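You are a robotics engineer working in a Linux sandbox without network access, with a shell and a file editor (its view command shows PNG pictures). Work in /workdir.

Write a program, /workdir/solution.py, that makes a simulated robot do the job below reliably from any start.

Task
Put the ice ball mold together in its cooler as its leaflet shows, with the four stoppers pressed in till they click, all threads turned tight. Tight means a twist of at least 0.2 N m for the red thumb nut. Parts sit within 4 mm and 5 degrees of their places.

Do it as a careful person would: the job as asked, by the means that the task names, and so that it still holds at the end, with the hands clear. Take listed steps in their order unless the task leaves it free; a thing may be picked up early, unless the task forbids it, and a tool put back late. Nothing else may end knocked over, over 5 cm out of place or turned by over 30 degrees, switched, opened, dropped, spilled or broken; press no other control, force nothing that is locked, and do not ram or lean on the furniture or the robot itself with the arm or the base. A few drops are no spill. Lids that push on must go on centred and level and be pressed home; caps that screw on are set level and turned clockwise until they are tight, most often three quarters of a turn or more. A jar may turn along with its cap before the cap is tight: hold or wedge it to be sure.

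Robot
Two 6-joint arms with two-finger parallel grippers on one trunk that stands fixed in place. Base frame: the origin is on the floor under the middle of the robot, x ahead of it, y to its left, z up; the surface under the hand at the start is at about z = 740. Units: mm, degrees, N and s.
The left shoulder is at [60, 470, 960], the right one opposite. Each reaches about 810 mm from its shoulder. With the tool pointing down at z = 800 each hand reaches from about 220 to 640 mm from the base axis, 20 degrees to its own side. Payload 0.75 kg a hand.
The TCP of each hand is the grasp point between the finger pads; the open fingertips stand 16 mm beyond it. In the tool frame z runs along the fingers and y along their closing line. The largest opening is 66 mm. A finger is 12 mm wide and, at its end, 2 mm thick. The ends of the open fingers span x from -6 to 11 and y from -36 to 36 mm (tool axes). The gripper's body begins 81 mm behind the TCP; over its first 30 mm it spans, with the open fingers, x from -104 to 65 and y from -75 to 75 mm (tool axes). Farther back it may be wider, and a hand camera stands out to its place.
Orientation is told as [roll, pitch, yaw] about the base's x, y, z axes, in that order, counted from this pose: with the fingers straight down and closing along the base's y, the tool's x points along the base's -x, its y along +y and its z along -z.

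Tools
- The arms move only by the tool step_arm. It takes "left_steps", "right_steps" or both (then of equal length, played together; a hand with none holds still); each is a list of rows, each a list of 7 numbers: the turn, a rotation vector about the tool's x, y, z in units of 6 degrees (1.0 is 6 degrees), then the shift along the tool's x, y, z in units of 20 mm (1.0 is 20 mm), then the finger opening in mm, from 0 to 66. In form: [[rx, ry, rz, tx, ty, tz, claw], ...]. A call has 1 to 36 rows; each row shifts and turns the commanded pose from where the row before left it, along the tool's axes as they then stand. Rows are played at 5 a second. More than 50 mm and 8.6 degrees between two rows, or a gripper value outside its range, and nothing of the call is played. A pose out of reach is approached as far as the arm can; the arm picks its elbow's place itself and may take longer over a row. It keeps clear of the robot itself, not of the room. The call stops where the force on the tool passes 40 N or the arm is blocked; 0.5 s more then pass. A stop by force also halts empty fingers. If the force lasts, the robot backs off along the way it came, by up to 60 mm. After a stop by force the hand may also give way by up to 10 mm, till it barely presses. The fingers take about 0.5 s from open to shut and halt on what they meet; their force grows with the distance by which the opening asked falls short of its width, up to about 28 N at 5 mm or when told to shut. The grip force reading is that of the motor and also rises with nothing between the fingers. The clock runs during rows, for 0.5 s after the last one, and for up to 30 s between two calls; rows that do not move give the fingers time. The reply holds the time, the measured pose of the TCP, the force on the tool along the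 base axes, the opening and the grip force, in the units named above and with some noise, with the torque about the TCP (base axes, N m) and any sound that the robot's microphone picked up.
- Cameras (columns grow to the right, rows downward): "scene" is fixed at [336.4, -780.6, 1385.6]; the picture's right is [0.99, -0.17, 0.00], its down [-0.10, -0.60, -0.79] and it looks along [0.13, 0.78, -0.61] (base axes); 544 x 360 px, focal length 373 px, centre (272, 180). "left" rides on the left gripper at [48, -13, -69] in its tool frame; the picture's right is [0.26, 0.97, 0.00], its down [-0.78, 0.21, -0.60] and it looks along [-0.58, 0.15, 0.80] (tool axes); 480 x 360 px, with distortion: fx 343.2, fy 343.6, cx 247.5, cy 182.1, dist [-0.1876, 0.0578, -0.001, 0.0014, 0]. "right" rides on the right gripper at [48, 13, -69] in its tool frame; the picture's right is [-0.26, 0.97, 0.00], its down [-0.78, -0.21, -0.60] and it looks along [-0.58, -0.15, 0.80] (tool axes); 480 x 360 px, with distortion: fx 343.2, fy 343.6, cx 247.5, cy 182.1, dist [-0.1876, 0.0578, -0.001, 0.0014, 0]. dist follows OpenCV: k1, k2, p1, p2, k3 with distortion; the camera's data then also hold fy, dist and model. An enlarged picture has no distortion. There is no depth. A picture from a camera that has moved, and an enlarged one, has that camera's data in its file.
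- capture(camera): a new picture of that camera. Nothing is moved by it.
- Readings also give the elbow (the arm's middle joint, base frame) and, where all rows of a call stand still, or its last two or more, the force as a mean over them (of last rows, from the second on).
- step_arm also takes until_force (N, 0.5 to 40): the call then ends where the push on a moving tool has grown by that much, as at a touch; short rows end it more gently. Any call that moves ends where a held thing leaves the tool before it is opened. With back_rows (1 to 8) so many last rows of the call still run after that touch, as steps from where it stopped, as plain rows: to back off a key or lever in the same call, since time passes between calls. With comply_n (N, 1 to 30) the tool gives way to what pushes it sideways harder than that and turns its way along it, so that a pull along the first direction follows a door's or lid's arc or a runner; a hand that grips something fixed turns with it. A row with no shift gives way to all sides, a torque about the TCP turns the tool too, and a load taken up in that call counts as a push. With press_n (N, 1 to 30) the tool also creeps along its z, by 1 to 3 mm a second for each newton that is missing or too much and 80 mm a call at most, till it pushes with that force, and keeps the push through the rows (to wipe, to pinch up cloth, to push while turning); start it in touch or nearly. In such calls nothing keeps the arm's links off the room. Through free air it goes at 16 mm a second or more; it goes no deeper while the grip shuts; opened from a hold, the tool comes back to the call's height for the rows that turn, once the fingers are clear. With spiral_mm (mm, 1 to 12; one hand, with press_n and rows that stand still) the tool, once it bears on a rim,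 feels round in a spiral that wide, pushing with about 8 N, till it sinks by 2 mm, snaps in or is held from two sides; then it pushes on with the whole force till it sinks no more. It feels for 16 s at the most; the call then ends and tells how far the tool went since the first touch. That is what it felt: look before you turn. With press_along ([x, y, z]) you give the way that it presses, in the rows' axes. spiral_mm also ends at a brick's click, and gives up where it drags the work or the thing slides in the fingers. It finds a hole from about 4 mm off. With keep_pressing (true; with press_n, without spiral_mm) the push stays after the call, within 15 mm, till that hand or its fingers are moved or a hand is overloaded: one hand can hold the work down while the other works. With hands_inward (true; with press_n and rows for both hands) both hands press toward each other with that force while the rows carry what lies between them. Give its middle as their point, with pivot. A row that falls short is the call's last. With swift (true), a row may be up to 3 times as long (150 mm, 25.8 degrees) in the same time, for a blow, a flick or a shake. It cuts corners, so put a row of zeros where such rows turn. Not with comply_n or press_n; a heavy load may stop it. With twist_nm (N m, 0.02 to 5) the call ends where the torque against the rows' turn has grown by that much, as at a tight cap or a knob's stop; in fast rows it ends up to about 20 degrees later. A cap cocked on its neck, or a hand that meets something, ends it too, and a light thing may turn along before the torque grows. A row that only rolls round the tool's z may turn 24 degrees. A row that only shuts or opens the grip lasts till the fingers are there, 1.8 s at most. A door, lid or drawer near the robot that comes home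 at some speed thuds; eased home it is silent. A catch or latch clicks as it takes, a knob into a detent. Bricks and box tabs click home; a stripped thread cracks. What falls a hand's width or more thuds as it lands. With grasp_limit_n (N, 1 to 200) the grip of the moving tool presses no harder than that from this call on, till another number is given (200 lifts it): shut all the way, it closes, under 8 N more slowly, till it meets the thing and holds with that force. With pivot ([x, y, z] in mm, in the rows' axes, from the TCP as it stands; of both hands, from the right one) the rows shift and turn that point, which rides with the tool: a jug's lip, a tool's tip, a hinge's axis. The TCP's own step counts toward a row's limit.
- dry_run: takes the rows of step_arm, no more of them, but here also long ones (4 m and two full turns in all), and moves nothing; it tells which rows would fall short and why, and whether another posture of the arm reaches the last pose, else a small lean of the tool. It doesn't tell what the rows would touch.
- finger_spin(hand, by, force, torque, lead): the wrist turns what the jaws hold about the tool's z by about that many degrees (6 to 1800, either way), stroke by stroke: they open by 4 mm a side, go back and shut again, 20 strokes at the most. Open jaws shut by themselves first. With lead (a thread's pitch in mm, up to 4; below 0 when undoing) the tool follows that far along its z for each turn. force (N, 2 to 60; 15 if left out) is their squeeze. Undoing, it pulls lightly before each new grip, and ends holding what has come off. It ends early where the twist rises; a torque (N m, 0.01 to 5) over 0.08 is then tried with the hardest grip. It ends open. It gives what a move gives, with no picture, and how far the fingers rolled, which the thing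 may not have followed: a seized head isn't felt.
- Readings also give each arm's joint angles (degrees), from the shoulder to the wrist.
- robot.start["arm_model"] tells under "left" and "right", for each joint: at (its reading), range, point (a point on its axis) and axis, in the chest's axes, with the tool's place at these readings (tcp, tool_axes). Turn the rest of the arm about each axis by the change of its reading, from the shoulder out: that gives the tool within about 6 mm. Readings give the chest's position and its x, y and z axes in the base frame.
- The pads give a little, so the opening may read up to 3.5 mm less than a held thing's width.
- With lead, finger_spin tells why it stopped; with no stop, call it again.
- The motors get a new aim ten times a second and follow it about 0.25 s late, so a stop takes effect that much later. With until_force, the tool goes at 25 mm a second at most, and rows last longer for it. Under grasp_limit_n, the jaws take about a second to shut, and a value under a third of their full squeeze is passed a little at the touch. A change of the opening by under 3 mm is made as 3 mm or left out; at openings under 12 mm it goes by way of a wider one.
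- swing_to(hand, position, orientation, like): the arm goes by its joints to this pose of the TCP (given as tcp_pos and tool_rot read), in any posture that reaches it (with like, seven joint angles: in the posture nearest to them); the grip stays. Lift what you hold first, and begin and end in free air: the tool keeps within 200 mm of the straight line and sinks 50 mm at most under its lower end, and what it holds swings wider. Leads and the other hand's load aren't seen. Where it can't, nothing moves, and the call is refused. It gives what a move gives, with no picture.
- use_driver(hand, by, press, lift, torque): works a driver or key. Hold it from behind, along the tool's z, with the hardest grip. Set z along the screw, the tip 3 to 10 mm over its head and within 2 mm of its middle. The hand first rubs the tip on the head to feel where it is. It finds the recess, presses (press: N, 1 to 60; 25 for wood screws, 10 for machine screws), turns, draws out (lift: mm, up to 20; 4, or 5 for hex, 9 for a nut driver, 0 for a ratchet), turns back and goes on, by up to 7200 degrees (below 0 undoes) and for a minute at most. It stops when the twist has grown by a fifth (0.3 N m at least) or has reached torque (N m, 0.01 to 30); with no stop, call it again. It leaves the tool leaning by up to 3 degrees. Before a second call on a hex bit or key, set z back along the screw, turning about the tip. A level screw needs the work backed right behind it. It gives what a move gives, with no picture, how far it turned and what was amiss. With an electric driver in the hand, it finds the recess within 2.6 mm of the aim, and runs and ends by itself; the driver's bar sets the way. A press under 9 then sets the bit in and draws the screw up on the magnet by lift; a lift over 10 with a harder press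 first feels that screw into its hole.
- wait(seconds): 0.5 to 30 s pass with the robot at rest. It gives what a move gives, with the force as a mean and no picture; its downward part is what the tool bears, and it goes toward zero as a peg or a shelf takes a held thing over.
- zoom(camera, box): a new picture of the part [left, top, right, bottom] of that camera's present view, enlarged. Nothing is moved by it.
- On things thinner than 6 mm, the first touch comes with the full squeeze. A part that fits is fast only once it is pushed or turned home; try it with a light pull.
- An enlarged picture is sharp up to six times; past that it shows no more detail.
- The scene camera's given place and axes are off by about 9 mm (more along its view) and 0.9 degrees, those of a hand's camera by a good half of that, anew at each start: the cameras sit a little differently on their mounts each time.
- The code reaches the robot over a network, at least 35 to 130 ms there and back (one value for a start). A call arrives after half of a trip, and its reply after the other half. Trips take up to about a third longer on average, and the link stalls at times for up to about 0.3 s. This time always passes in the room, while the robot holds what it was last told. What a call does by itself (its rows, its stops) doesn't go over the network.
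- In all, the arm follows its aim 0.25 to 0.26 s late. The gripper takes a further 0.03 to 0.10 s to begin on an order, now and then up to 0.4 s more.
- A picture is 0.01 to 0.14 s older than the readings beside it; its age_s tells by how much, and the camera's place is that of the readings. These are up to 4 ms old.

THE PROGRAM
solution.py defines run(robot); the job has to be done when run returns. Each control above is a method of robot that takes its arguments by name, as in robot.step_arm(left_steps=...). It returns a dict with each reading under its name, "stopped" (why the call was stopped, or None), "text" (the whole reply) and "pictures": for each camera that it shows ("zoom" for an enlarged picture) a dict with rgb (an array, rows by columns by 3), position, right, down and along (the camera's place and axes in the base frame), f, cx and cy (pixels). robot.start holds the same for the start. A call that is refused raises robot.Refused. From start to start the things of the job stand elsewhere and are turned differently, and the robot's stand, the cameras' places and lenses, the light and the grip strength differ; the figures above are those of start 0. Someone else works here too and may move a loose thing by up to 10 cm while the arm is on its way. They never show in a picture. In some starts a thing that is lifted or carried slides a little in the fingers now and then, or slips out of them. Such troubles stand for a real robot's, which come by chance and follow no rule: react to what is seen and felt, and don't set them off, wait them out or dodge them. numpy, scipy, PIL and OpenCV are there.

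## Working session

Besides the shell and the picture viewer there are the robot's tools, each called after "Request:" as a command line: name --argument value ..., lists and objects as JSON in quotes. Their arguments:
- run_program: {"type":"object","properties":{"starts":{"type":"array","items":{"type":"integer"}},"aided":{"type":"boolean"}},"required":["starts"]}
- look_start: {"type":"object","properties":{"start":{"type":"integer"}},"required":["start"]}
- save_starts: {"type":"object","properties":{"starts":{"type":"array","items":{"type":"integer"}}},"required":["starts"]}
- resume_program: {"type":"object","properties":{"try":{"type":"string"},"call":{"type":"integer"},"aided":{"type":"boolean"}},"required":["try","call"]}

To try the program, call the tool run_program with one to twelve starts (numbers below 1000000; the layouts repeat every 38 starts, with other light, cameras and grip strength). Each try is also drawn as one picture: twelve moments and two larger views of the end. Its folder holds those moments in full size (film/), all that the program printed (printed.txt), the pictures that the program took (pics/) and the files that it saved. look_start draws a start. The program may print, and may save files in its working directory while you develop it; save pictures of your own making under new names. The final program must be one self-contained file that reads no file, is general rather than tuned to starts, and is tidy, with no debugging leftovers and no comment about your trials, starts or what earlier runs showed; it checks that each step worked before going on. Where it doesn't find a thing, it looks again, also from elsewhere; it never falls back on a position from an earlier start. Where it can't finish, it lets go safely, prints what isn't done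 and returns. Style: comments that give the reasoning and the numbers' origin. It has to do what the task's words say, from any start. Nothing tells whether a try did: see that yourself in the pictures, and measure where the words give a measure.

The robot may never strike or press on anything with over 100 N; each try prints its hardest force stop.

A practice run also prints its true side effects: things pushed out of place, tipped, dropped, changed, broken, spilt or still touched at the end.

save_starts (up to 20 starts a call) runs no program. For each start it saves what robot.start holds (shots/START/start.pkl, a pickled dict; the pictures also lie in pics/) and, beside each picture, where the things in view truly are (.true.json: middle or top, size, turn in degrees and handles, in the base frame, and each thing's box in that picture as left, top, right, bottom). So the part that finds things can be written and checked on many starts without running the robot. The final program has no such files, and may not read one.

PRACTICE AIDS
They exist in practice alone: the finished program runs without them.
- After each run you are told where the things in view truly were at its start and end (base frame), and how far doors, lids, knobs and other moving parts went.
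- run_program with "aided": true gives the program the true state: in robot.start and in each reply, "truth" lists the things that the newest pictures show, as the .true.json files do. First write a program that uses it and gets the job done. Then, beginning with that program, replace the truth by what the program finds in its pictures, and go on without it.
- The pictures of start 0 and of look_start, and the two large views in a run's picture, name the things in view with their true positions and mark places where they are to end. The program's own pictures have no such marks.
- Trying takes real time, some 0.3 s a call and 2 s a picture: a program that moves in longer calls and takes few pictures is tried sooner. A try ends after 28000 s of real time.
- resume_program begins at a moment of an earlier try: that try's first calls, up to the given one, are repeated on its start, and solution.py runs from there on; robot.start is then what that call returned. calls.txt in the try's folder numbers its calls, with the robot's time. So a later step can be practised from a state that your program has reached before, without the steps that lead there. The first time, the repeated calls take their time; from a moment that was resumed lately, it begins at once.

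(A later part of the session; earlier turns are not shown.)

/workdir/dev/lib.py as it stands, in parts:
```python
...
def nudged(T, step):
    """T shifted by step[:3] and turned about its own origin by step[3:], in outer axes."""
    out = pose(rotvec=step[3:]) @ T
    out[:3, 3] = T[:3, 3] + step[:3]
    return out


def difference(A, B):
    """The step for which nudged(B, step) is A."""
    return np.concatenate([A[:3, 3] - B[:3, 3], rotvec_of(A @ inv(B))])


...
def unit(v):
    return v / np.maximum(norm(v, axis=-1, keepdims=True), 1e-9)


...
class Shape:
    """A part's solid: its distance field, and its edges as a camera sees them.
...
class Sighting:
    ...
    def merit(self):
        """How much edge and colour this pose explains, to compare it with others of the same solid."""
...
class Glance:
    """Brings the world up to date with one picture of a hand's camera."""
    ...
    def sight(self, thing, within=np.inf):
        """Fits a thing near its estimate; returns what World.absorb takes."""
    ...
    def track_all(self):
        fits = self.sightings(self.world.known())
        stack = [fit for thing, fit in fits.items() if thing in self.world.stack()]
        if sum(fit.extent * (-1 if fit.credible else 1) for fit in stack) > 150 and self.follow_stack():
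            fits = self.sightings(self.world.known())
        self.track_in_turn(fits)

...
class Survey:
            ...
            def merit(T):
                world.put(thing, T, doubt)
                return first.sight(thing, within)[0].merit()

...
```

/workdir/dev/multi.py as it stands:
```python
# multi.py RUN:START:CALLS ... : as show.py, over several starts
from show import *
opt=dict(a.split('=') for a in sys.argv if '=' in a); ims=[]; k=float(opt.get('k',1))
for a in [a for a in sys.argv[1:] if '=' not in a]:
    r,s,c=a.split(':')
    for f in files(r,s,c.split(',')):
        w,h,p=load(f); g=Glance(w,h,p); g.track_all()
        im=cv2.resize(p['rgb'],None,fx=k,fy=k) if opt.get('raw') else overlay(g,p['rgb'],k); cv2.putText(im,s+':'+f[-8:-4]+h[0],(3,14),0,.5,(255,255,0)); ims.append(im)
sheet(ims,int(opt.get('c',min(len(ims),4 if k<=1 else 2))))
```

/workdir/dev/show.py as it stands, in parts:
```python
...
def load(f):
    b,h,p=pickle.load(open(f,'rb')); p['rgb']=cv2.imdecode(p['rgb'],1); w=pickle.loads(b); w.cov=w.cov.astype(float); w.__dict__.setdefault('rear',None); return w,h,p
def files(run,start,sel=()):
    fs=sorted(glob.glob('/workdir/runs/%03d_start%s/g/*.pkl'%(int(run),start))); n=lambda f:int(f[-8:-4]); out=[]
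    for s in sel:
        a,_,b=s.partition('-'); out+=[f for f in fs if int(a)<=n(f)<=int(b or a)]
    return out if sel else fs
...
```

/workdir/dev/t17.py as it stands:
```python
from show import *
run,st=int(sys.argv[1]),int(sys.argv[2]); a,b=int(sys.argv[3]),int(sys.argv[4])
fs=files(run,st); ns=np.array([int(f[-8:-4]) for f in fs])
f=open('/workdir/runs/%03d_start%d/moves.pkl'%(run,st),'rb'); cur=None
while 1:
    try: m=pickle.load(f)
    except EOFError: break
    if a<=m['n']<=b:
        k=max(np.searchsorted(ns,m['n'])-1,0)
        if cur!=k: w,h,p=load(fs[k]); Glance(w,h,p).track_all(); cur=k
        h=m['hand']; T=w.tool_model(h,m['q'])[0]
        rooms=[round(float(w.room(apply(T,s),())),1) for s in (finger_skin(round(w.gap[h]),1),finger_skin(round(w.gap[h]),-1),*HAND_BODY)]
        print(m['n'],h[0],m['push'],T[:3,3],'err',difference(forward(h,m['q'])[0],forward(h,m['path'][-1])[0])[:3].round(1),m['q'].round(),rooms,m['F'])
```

View /workdir/dev/v/a.png

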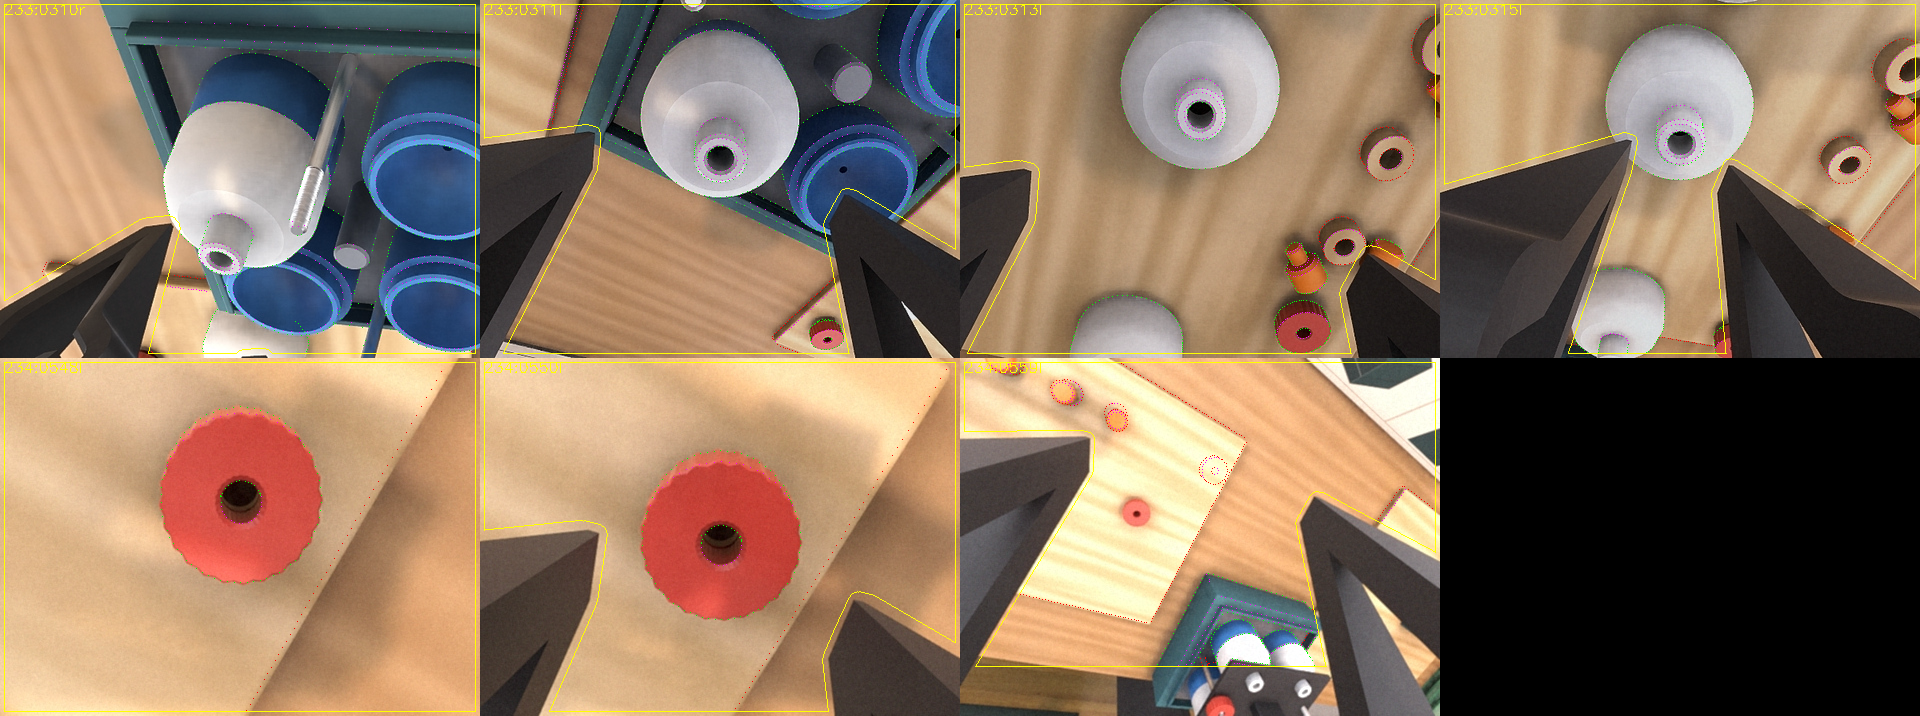

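```bash
cd /workdir/dev; export OMP_NUM_THREADS=1 OPENBLAS_NUM_THREADS=1; f(){ echo "--- $1"; awk -v a=$2 -v b=$3 '$1>=a && $1<=b' ../runs/037_start$1/log.txt | grep -vE "miss |try |${4:-zzz}" | cut -c1-170; }; f 242 180 190; python3 t17.py 37 242 192 212; f 242 212 232 sees;  f 242 296 345 sees; f 246 228 275 sees; cat ../runs/03[57]_start*/log.txt | grep " took " | sed 's/.* took //' | python3 -c "
import sys,re,collections,numpy as np
D=collections.defaultdict(list)
for l in sys.stdin:
    k=l.split(' gap')[0]; v=[float(x) for x in re.findall(r'-?\d+\.\d*',l)]; D[k].append(v[:4])
for k,v in D.items():
    v=np.array(v); print(k,len(v),'gap',np.percentile(v[:,0],[0,5,50,95,100]).round(1),'z',np.percentile(v[:,3],[0,5,50,95,100]).round(1))
"; python3 multi.py 37:242:188-212,310-332 c=4
```

```text
--- 242
 180  321      right sees True 1 / 2
 180  321    rests False [0.86 0.29 0.41]
 180  321 == checkpoint 180 4 setting a cup in its place
 180  321 plan cup left 1.0 [374.95 208.23 748.2 ] 0 lean 15 15 to [372.66 -43.45 781.02] 0
192 l 0.0 [378.89 205.63 804.34] err [0.1 1.2 0.6] [-42.  35.  90.   3.  69.   6.] [10.3, 7.9, 19.8, 19.8, 19.8, 19.8] [-0.6, -0.8, -5.3]
195 l 0.0 [372.11 -42.78 841.71] err [-0.  -0.1 -1.8] [ -60.   55.   43.    1.   74. -151.] [10.2, 19.8, 19.8, 19.8, 19.8, 19.8] [1.6, -1.8, 4.3]
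200 l 0.0 [358.77 -15.91 823.19] err [3.8 0.4 1.2] [ -63.   71.   17.   13.  101. -156.] [-4.5, -7.7, 19.8, 19.8, 5.5, 19.8] [5.6, -7.6, 3.8]
201 l 0.0 [358.59 -15.65 823.71] err [3.6 0.6 1.8] [ -63.   70.   18.   13.  101. -156.] [-4.8, -7.4, 19.8, 19.8, 5.6, 19.8] [6.9, -11.5, 0.5]
202 l 0.0 [355.16 -11.86 822.93] err [0.2 4.5 0.9] [ -63.   71.   17.   13.  103. -156.] [-2.8, -6.0, 19.8, 19.8, 1.2, 19.8] [-3.0, 8.9, 2.7]
203 l 0.0 [352.66  -7.63 821.81] err [-2.3  8.8 -0.3] [ -64.   70.   18.   13.  103. -156.] [-0.2, -5.2, 19.8, 19.8, -2.2, 19.8] [0.2, 1.0, 9.1]
204 l 0.0 [350.92  -6.07 821.14] err [-4.  10.3 -1. ] [ -64.   71.   18.   13.  104. -155.] [2.0, -5.4, 18.6, 19.8, -0.5, 19.8] [-5.6, 11.0, 10.1]
205 l 0.0 [349.56  -5.28 820.95] err [-5.3 11.2 -1.2] [ -64.   68.   22.   13.  102. -155.] [3.2, -5.8, 19.0, 19.8, 1.5, 19.8] [-6.2, 14.4, 8.8]
206 l 0.0 [349.94  -6.37 820.64] err [-5.  10.  -1.5] [ -64.   70.   19.   13.  103. -155.] [3.0, -5.8, 18.5, 19.8, 0.5, 19.8] [-6.1, 13.5, 8.2]
207 l 0.0 [349.91  -6.51 820.33] err [-5.   9.9 -1.8] [ -64.   71.   18.   13.  104. -155.] [3.0, -6.0, 18.2, 19.8, 0.2, 19.8] [-7.3, 12.6, 7.5]
208 l 0.0 [349.84  -6.5  820.19] err [-5.1  9.9 -1.9] [ -64.   70.   18.   13.  104. -155.] [3.0, -6.0, 18.0, 19.8, 0.5, 19.8] [3.7, -5.8, 9.5]
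209 l 0.0 [349.13  -5.41 819.77] err [-5.8 11.  -2.4] [ -64.   70.   19.   13.  104. -155.] [3.8, -6.0, 17.4, 19.8, 1.2, 19.8] [-5.8, 11.8, 6.8]
211 l 0.0 [339.8   14.93 900.76] err [ 0.3  1.8 -3.3] [ -63.   56.   32.   13.  105. -155.] [19.8, 19.8, 20.0, 20.0, 19.8, 20.0] [3.3, -7.7, -4.5]
--- 242
 212  378    follow 100 100 [0. 0. 0. 0. 0. 0.]
 212  378    recover cup False -inf [0. 0. 0. 0. 0. 0.]
 212  378    load cup False gap 42.5 [ 5.45  3.1   0.69 -6.07 29.6   1.75]
 216  393    recover cup False -inf [0. 0. 0. 0. 0. 0.]
 216  393    load cup False gap 42.1 [ 5.43  3.11  0.72 -6.07 29.6   1.75]
 224  402    recover cup True 0.8822618352690258 [ 7.41  1.73 -0.79 -0.02 -0.31  0.06]
 224  402 plan cup left 1.0 [380.58 198.12 748.93] 0 lean 15 15 to [372.84 -43.49 781.01] 0
--- 242
 301  508    took cup gap 46.1 [ 0.36  0.45  0.43  0.13 -0.11 -0.12]
 303  510    recover cup False -inf [0. 0. 0. 0. 0. 0.]
 303  510    load cup False gap 43.6 [0.19 0.   0.44 0.   0.06 0.  ]
 306  517    recover cup False -inf [0. 0. 0. 0. 0. 0.]
 306  517    load cup False gap 43.2 [0.19 0.   0.44 0.   0.06 0.  ]
 308  518    recover cup True 0.7840407067063029 [7.33 0.64 3.42 0.6  6.93 0.21]
 317  524    above [ 0.39 -0.22 -1.52 -0.02 -0.17  0.02]
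 318  525    down 1.5 0 [ 0.91  0.17  0.5   0.04 -0.13 -0.04]
 319  526    down 0.0 0 [ 1.07 -0.17  1.59 -0.07 -0.2  -0.04]
 320  527    down 0.0 3 [ 0.31  0.85 -1.31 -0.07 -0.19 -0.05]
 327  534    recover cup False -inf [0. 0. 0. 0. 0. 0.]
 327  534    rests True [ 0.79 -1.33  0.2 ]
 327  534 SETBACK the cup doesn't sit in its place
 334  550    locate cup [360.52  22.3  764.  ] not there
 340  566    locate cup [354.51  22.72 764.  ] (array([357.61,  35.65, 803.29]), 8)
 340  566 plan cup left 1.0 [357.44  33.04 785.48] 8 lean 3 5 to [358.65  42.06 781.22] 0
--- 246
 229  379    rests False [0.45 0.2  0.09]
 229  379 == checkpoint 229 6 setting a cup in its place
 229  379 plan cup left 0.7 [381.91 291.25 748.14] 0 lean 5 5 to [374.54 155.32 781.09] 0
 238  399    took cup gap 45.9 [ 0.03  0.8  -0.25 -0.32 -0.13  0.13]
 240  401    recover cup False -inf [0. 0. 0. 0. 0. 0.]
 240  401    load cup False gap 43.8 [ 0.45  0.   -0.27  0.   -0.35  0.  ]
 244  411    recover cup True 0.5553680553532504 [-1.4   0.48  3.87  0.07  0.09 -1.17]
 244  411    load cup True gap 43.2 [-0.95  0.48  3.59  0.07 -0.25 -1.17]
 246  412    recover cup True 0.6077105983136701 [ 3.43  0.7  -1.5   2.21 -0.49  6.26]
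 252  416    above [-0.02 -0.48 -0.22 -0.07 -0.09  0.16]
 253  417    down 1.5 0 [ 0.46 -0.36  1.17  0.06 -0.05  0.04]
 254  418    down 0.0 0 [ 0.6  -0.33  2.55  0.02 -0.1   0.05]
 255  419    down 0.0 3 [ 1.08 -0.52  2.29 -0.04 -0.24  0.02]
 256  420    down 0.0 6 [ 1.14  0.05  1.14 -0.06 -0.3   0.03]
 261  426    rests False [3.73 2.71 3.85]
 261  426 SETBACK the cup doesn't sit in its place
 261  426 plan cup left 1.1 [374.62 151.83 783.85] 4 lean 6 10 to [374.32 155.54 781.14] 0
 269  437    took cup gap 45.0 [ 0.37 -0.16  0.29  0.05 -0.15 -0.04]
 271  441    load cup True gap 43.5 [-0.85 -1.74  0.16  3.79 -3.57  0.13]
 274  444    load cup True gap 43.5 [-1.28 -2.06 -0.05  4.4  -4.73  0.98]
cooler 26 gap [ 0.   3.1 12.8 12.9 13. ] z [-3.4 -2.7 -0.8  1.2  1.7]
water pan 24 gap [11.  11.1 11.2 11.4 11.5] z [-2.7 -2.   0.1  1.5  2. ]
carrier 24 gap [12.9 12.9 13.  13.2 13.3] z [-2.6 -2.2 -0.6  1.7  1.8]
cup 96 gap [41.7 43.  44.9 46.7 47.3] z [-4.4 -2.9 -0.3  0.9  1.7]
dome 94 gap [ 0.  14.  14.4 14.8 15.1] z [-2.9 -2.3 -0.6  1.2  1.4]
clamp plate 25 gap [11.  11.  11.2 11.2 11.3] z [-2.3 -2.1 -0.3  1.   1.2]
thumb nut 51 gap [ 0.  24.3 24.6 25.  25. ] z [-4.3 -2.9 -0.8  1.1  1.8]
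stopper 139 gap [13.6 13.8 14.  21.  21.3] z [-3.  -2.2 -0.3  1.2  2.2]
hood 23 gap [30.7 30.7 30.8 31.1 31.2] z [-2.9 -2.5 -1.5  0.8  1.1]
```

View /workdir/dev/v/a.png

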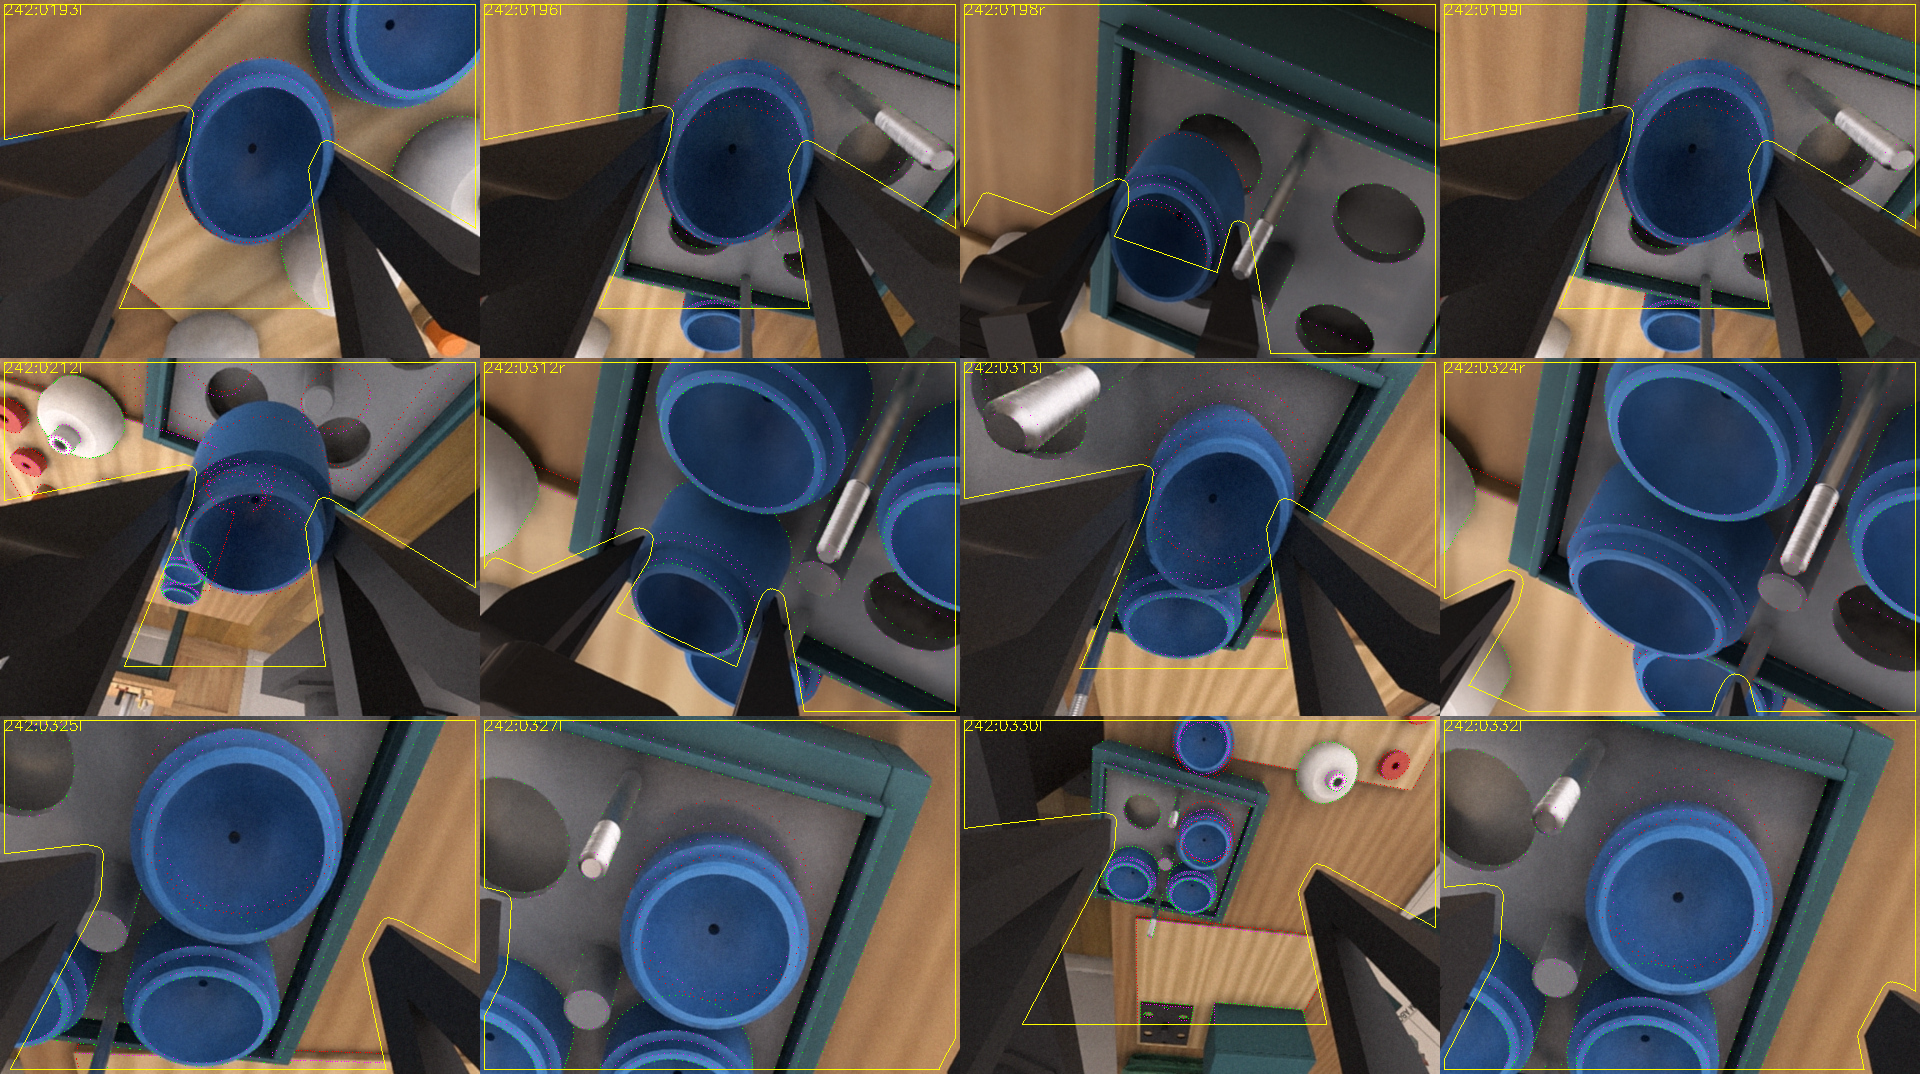

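```bash
cd /workdir/dev; export OMP_NUM_THREADS=1 OPENBLAS_NUM_THREADS=1
cat > t33.py <<'E'
# held cups: support for several squash models
from show import *
import collections
@lru_cache(maxsize=None)
def shp(kind,sy,sx):
    s=Shape(*kind.shape.sweeps,squash=sy); k=np.array([sx,1,1]); s.scale=s.scale*k; s.point=s.point*k; s.direction=unit(s.direction*k); s.one=unit(s.one/k); s.other=unit(s.other/k); s.outward=unit(s.one+s.other); s.bounds=s.bounds*k; return s
R=collections.defaultdict(list); kind=globals()[sys.argv[1]]
for st in sys.argv[2:]:
    calls=[l.split()[0] for l in open('/workdir/runs/037_start%s/log.txt'%st) if ' load '+kind.name in l][::2]
    for f in files(37,st,calls):
        w,h,p=load(f); g=Glance(w,h,p); t=[t for t in w.things if t.holder][0]
        R['old'].append(g.sight(t,1e9)[0].support)
        for add in (0,1.3,2.6):
          for b in (0,.15,.3):
            sy=round((w.gap[h]+add)/GRIPS[kind].width,2); t.shape=shp(kind,sy,round(1+b*(1-sy),3)); R[add,b].append(g.sight(t,1e9)[0].support)
for k,v in R.items(): print(k,np.percentile(v,[0,10,50,90]).round(2))
E
python3 t33.py CUP 242 246 229 233 & python3 t33.py CUP 234 237 238 239 > /tmp/o; wait; cat /tmp/o;  cat ../runs/037_start*/log.txt | grep "recover.*True" | cut -c1-120
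```

```text
old [0.42 0.47 0.57 0.72]
(0, 0) [0.46 0.73 0.84 0.9 ]
(0, 0.15) [0.41 0.54 0.62 0.67]
(0, 0.3) [0.38 0.46 0.53 0.6 ]
(1.3, 0) [0.41 0.8  0.86 0.9 ]
(1.3, 0.15) [0.52 0.75 0.84 0.9 ]
(1.3, 0.3) [0.5  0.53 0.67 0.75]
(2.6, 0) [0.43 0.56 0.65 0.73]
(2.6, 0.15) [0.45 0.79 0.81 0.87]
(2.6, 0.3) [0.51 0.54 0.86 0.9 ]
old [0.44 0.54 0.67 0.78]
(0, 0) [0.72 0.78 0.85 0.9 ]
(0, 0.15) [0.51 0.58 0.64 0.72]
(0, 0.3) [0.43 0.47 0.53 0.57]
(1.3, 0) [0.79 0.81 0.86 0.9 ]
(1.3, 0.15) [0.74 0.83 0.88 0.91]
(1.3, 0.3) [0.58 0.63 0.71 0.78]
(2.6, 0) [0.59 0.6  0.62 0.78]
(2.6, 0.15) [0.7  0.75 0.79 0.86]
(2.6, 0.3) [0.54 0.66 0.85 0.91]
 134  284    recover carrier True 0.8811898444801176 [-1.79 -0.09  6.37  0.79 -0.11 -2.16]
 215  388    recover cup True 0.7017441305937183 [-1.06  1.22 -0.24 -4.27 -5.35 -4.57]
 252  450    recover cup True 0.6543436769667716 [ 0.27  0.44  1.39 -0.57  1.12 -0.79]
 261  436    recover cup True 0.7573855289393084 [-1.8   1.28  0.74 -3.73 -3.43  0.33]
 272  469    recover cup True 0.6886939145264834 [ -5.17   2.01   0.75  -5.19 -12.2    1.35]
 278  482    recover cup True 0.7581938648038041 [ 5.03 -1.93 -0.93  3.63 11.48 -0.01]
 214  396    recover cup True 0.6179451358148502 [-1.11  1.22  0.69 -3.98 -2.97 -2.98]
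 246  434    recover cup True 0.6552164759651242 [-1.02  1.02  2.74 -3.77 -4.68  0.38]
 251  442    recover cup True 0.7751372892117839 [ 0.74 -1.98 -3.27  5.81  4.45  2.96]
 315  532    recover dome True 0.9435439742532421 [ 2.39 -0.05  8.39  0.02 -0.08 -0.02]
1017 1515    recover hood True 0.9597332886462395 [15.12  0.68 -0.   -0.02 -0.   -0.62]
 140  259    recover carrier True 0.838423292713495 [ 1.05 -0.14  6.69  0.22  0.03  0.32]
 209  338    recover cup True 0.740191341075878 [-0.87  1.53 -0.13 -4.26 -4.   -4.04]
 278  423    recover cup True 0.6419651918209475 [ 1.66  0.66  0.26 -1.05  4.57 -1.25]
 309  455    recover cup True 0.6731648274543531 [ -5.27  -0.82  -0.27   2.49 -14.     1.22]
 315  468    recover cup True 0.8561590029420268 [ 4.84  2.17  0.26 -5.71 11.83 -0.92]
 339  498    recover dome True 0.7819645085842658 [-2.92  2.91  0.12  0.12  0.06  0.6 ]
 221  389    recover cup True 0.7229596763277858 [ -6.19   1.61   1.75  -3.39 -11.     2.5 ]
 223  390    recover cup True 0.8605835405918494 [ 6.1   0.57 -3.33 -1.29  9.88 -2.95]
 193  343    recover cup True 0.6081256672111549 [ 1.19  1.62  1.66 -3.73  9.54  0.5 ]
 199  352    recover cup True 0.6122431534028224 [ 4.74  1.5   0.48 -2.36 20.05  0.81]
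 224  402    recover cup True 0.8822618352690258 [ 7.41  1.73 -0.79 -0.02 -0.31  0.06]
 267  465    recover cup True 0.7716915020082027 [-0.93  1.26  0.3  -4.12 -3.42 -2.78]
 308  518    recover cup True 0.7840407067063029 [7.33 0.64 3.42 0.6  6.93 0.21]
 373  614    recover cup True 0.8944054448031851 [-0.29  5.06  0.01  0.06 -0.03  1.45]
 177  343    recover cup True 0.6643420838344701 [-2.17 -1.87 -0.1   2.39 -4.73  0.79]
 216  388    recover cup True 0.6555748709903757 [-1.01  1.25  0.72 -3.95 -2.75 -0.64]
 899 1340    recover stopper True 0.9253191570596815 [ 1.49  4.37 -0.01  0.03 -0.28 -0.99]
 954 1430    recover stopper True 0.9125208882149372 [ 0.24  5.26 -0.03  0.1  -0.01 -0.17]
 181  326    recover cup True 0.5807150527868624 [-1.92  0.27  1.41  0.21 -1.26  0.42]
 244  411    recover cup True 0.5553680553532504 [-1.4   0.48  3.87  0.07  0.09 -1.17]
 246  412    recover cup True 0.6077105983136701 [ 3.43  0.7  -1.5   2.21 -0.49  6.26]
 306  485    recover cup True 0.7138767015209121 [ -4.96   0.14  -1.06  -0.94 -14.68   3.6 ]
 308  486    recover cup True 0.8205823566847251 [ 6.23  0.24 -0.8   0.03 15.48 -1.63]
 172  321    recover cup True 0.7561984322785629 [ -7.13   3.16  -0.19  -6.91 -18.11  -0.67]
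 174  322    recover cup True 0.6101338671735027 [ -2.86  -8.29   1.19  19.61   4.01 -10.46]
 179  325    recover cup True 0.659104942440261 [ 11.45   7.04   1.1  -11.64  16.76   8.68]
 235  396    recover cup True 0.6428497294111862 [-0.26  0.78  1.62 -1.32  3.88 -0.56]
 240  403    recover cup True 0.6984398449785705 [-0.37 -1.17 -1.72  3.64 -4.27  3.69]
 242  425    recover cup True 0.6535242811742883 [ 1.58 -0.11 -1.58  1.56 -0.15  3.41]
 171  315    recover cup True 0.669929571490805 [-0.92  1.24 -0.48 -4.45 -5.13 -3.68]
 268  429    recover cup True 0.6859515353452944 [ -4.57   0.72   0.79  -1.72 -13.82   2.94]
 274  442    recover cup True 0.824442143088945 [ 5.87  0.66 -1.14 -1.58 12.76 -1.46]
```

```bash
cd /workdir/dev; export OMP_NUM_THREADS=1 OPENBLAS_NUM_THREADS=1; f(){ echo "--- $1"; awk -v a=$2 -v b=$3 '$1>=a && $1<=b' ../runs/037_start$1/log.txt | grep -vE "try |${4:-zzz}" | cut -c1-150; }; f 244 90 145 ; f 246 380 405 "miss|sees"; f 246 462 490 "miss|sees"; f 242 136 150 "miss|sees"; python3 multi.py 37:244:100-136 c=4
```

```text
--- 244
  96  226    took water pan gap 11.1 [-0.71 -0.52 -0.21 -0.12  0.14 -0.08]
  98  228    recover water pan False -inf [0. 0. 0. 0. 0. 0.]
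  98  228    load water pan False gap 11.1 [ 0.59  0.   -0.22  0.    0.12  0.  ]
 101  236    recover water pan False -inf [0. 0. 0. 0. 0. 0.]
 101  236    load water pan False gap 11.1 [ 0.59  0.   -0.22  0.    0.12  0.  ]
 103  237      left sees True 1 / 1
 104  237      right sees False 0 / 1
 107  240      left sees True 1 / 1
 108  240      right sees True 0 / 1
 110  242    above [-0.21 -0.71  0.68 -0.17  0.05  0.08]
 113  245    corner [-1.  1.  0.] [-0.03 -0.65  0.01 -0.25  0.14  0.09] [-1.01 -0.99]
 114  246    corner [-1.  1.  0.] [ 1.77 -0.29  0.91  0.08  0.01 -0.1 ] [-1.01 -0.99]
 115  248    corner [-1.  1.  0.] [ 0.31  0.2  -0.47 -0.01 -0.29  0.  ] [-1.01 -0.99]
 116  250    down 35.0 0 [-0.35  0.26  0.19 -0.08 -0.12  0.09]
 117  251    down 23.3 0 [-0.02  0.28  0.42 -0.1  -0.2   0.17]
 118  253    down 11.7 0 [-0.52 -1.64 -2.89 -0.48  0.12  0.14]
 119  254    down 0.0 0 [-0.35 -0.71  0.49 -0.36  0.05  0.15]
 120  255    down 0.0 3 [ 0.47 -0.2  -0.37 -0.08 -0.09  0.18]
 121  256    down 0.0 6 [ 0.54 -0.26 -0.82 -0.02 -0.13  0.1 ]
 125  261      left sees False 1 / 1
 126  261     miss water pan share 0.44 sup 0.43 fill 0.45 sur 1
 126  261     miss water pan share 0.43 sup 0.43 fill 0.45 sur 1
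 126  261      right sees False 1 / 1
 128  265     miss water pan share 0.81 sup 0.47 fill 0.67 sur 4
 128  265     miss water pan share 0.81 sup 0.48 fill 0.62 sur 5
 128  265     miss water pan share 0.81 sup 0.42 fill 0.63 sur 4
 128  265     miss water pan share 0.81 sup 0.45 fill 0.61 sur 4
 128  265    recover water pan False -inf [0. 0. 0. 0. 0. 0.]
 128  265    rests True [ 0.85 -0.79  0.16]
 128  265 SETBACK the water pan doesn't sit in its place
 131  274 == checkpoint 131 3 setting a carrier in its place
 131  274 plan carrier right 0.8 [ 524.29 -225.36  748.  ] 0 lean 0 0 to [341.53   4.56 779.84] 0
 134  283     miss dome share 0.32 sup 0.86 fill 0.27 sur 0
 134  283     miss dome share 0.33 sup 0.86 fill 0.27 sur 0
 140  291    took carrier gap 13.0 [-0.65 -0.78 -1.08 -0.1   0.02 -0.09]
 142  293    load carrier True gap 13.0 [ 0.1  -0.12 -1.44  0.19 -0.08  0.  ]
 145  301    load carrier True gap 13.0 [ 0.3  -0.06  1.69 -0.05 -0.01 -0.22]
--- 246
 381  570    rests False [ 0.73 -0.04  0.3 ]
 381  570 == checkpoint 381 10 setting a dome in its place
 381  570 plan dome left 0.1 [461.33 425.73 747.95] 0 lean 0 0 to [374.73 155.41 810.07] 0
 391  588    took dome gap 14.1 [ 1.05 -0.33 -0.28 -0.08 -0.07  0.09]
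 392  591   [step_arm] {'stopped': 'stopped in row 6 (left hand): the held thing left the tool; the commanded pose is now the measured one'}
 392  591 SETBACK the left arm stopped: stopped in row 6 (left hand): the held thing left the tool; the commanded pose is now the measured one
 400  602 plan dome left 0.1 [462.72 425.47 747.05] 0 lean 0 0 to [374.7  155.42 810.06] 0
--- 246
 471  695    took clamp plate gap 11.1 [-1.51  0.4  -2.31 -0.31  0.06  0.28]
 473  696    load clamp plate True gap 11.1 [ 1.96 -0.06 -2.03 -0.5  -0.75  0.12]
 475  700   [step_arm] {'stopped': 'stopped in row 4 (right hand): the held thing left the tool; the commanded pose is now the measured one'}
 475  700 SETBACK the right arm stopped: stopped in row 4 (right hand): the held thing left the tool; the commanded pose is now the measured one
 483  710 plan clamp plate right 3.3 [ 338.06 -250.3   749.43] 1 lean 31 30 to [340.74 120.93 841.06] 0
 490  721    took clamp plate gap 11.1 [-0.02 -0.24 -0.02 -0.1   0.07  0.01]
--- 242
 136  264   [step_arm] {'stopped': 'stopped in row 10 (right hand): the held thing left the tool; the commanded pose is now the measured one'}
 136  264 SETBACK the right arm stopped: stopped in row 10 (right hand): the held thing left the tool; the commanded pose is now the measured one
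 145  279 plan carrier right 1.2 [ 483.05 -111.36  768.77] 17 lean 2 15 to [338.44  -9.41 779.92] 0
```

View /workdir/dev/v/a.png

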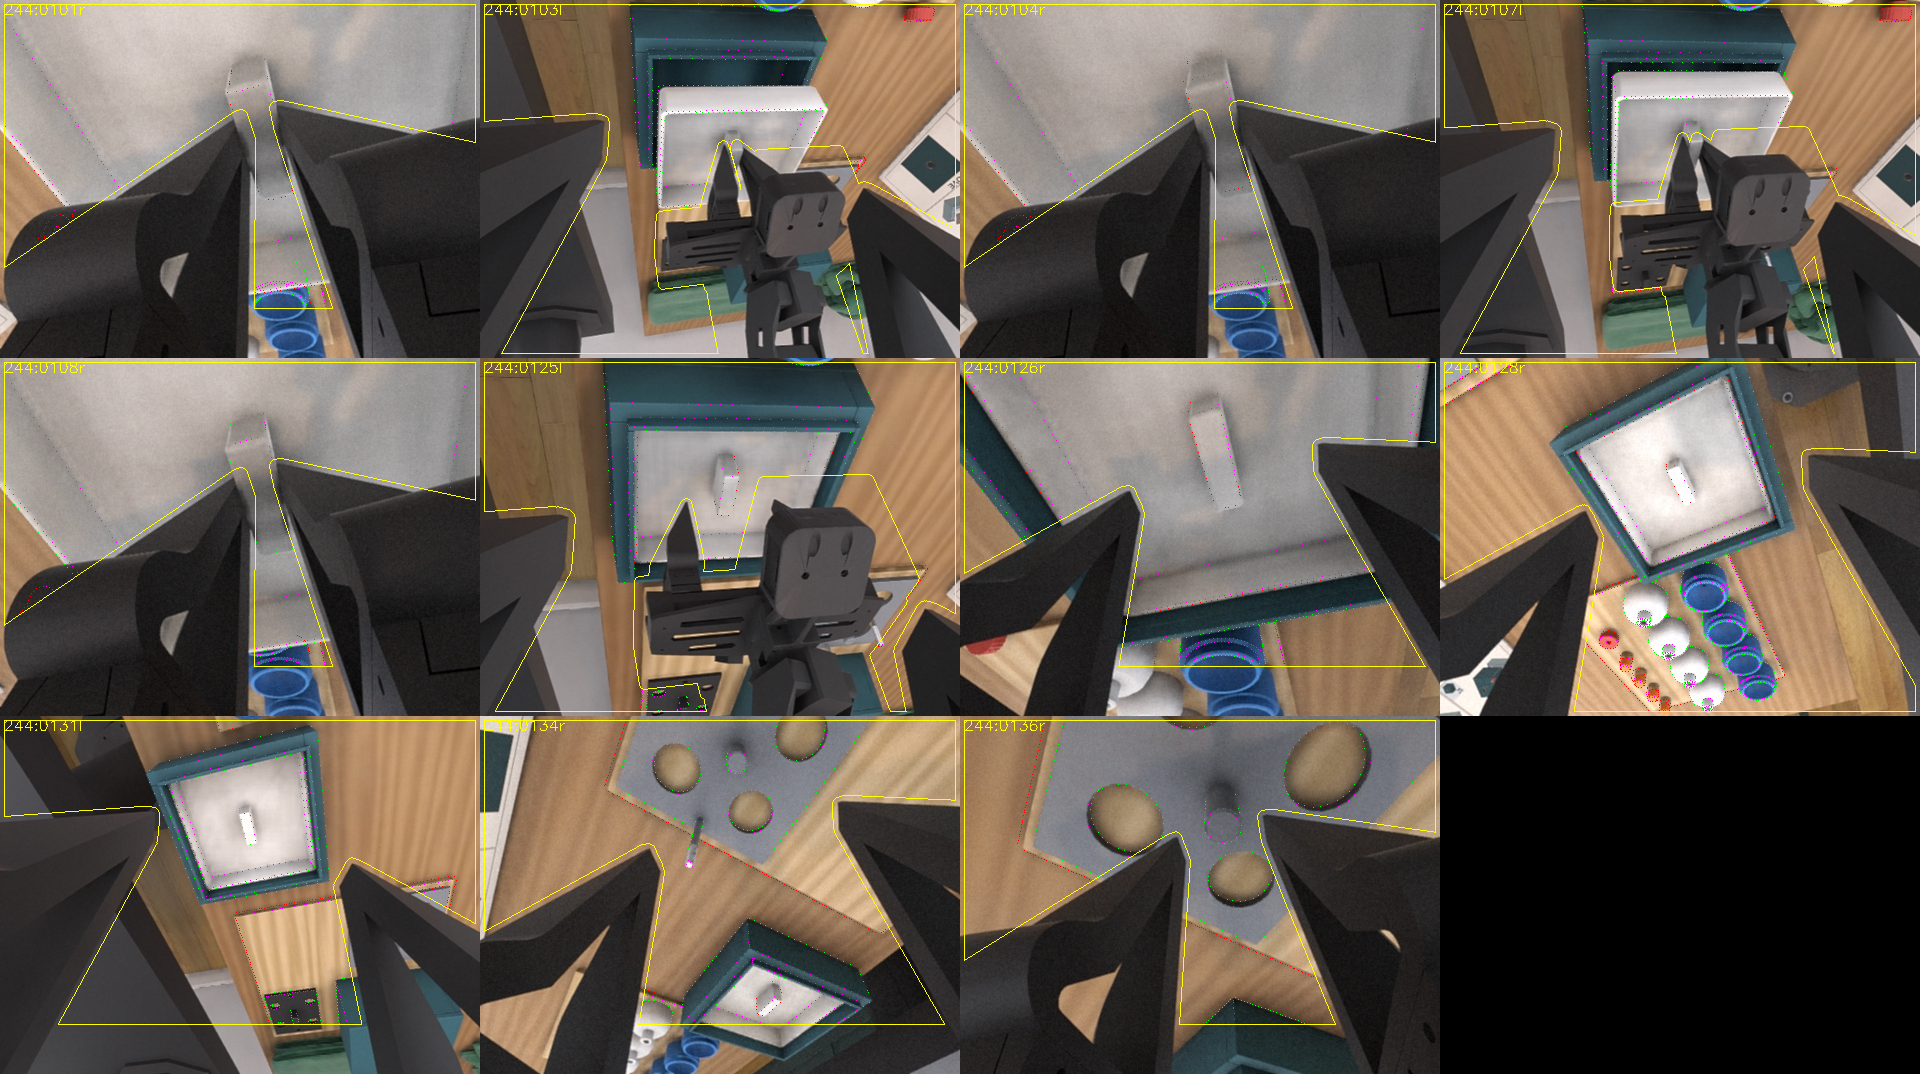

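```bash
cd /workdir/dev; export OMP_NUM_THREADS=1 OPENBLAS_NUM_THREADS=1; python3 multi.py 37:244:126,128 k=2 c=2
cat > t34.py <<'E'
from show import *
for a in sys.argv[1:]:
    r,s,c=a.split(':')
    for f in files(r,s,c.split(',')):
        w,h,p=load(f); g=Glance(w,h,p); t=w.all(PAN)[0]; g.track_all(); T=t.pose; out=[]
        for step in [np.zeros(6)]+list(2*np.vstack([np.eye(6)[:3],-np.eye(6)[:3]])):
            w.put(t,nudged(T,step),(2,2,2,1,1,1)); s_=g.sight(t,1e9)[0]; out.append((round(s_.support,2),round(s_.merit()),difference(g.camera@s_.pose,T).round(1)))
        print(f[-8:],sorted(out,key=lambda o:-o[0])[:2],out[0][:2])
E
python3 t34.py 37:244:125,126,128,131
```

```text
0125.pkl [(np.float64(0.92), 755, array([-1.6,  2.9,  2.1,  0.3, -0.4,  0.2])), (np.float64(0.85), 735, array([-0. ,  1.1,  0.5,  0.4, -1.1,  1.4]))] (np.float64(0.78), 805)
0126.pkl [(np.float64(0.45), 2098, array([-0.5,  1.1,  0.9,  1. ,  0.6,  0.9])), (np.float64(0.44), 2102, array([-0.5,  1.2,  1. ,  1.1,  0.6,  0.6]))] (np.float64(0.45), 2098)
0128.pkl [(np.float64(0.83), 1314, array([ 0.8,  1.5, -1.4,  1.7, -0.9, -0.1])), (np.float64(0.81), 1301, array([ 0.7, -0.3,  0.8, -0.3, -0.7,  0. ]))] (np.float64(0.73), 1291)
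0131.pkl [(np.float64(0.79), 1139, array([ 0.5,  1.1,  2.2,  0.3,  0.2, -0.3])), (np.float64(0.76), 1135, array([-0. ,  0.3,  0.2,  0.1,  0.7, -0.2]))] (np.float64(0.71), 1144)
```

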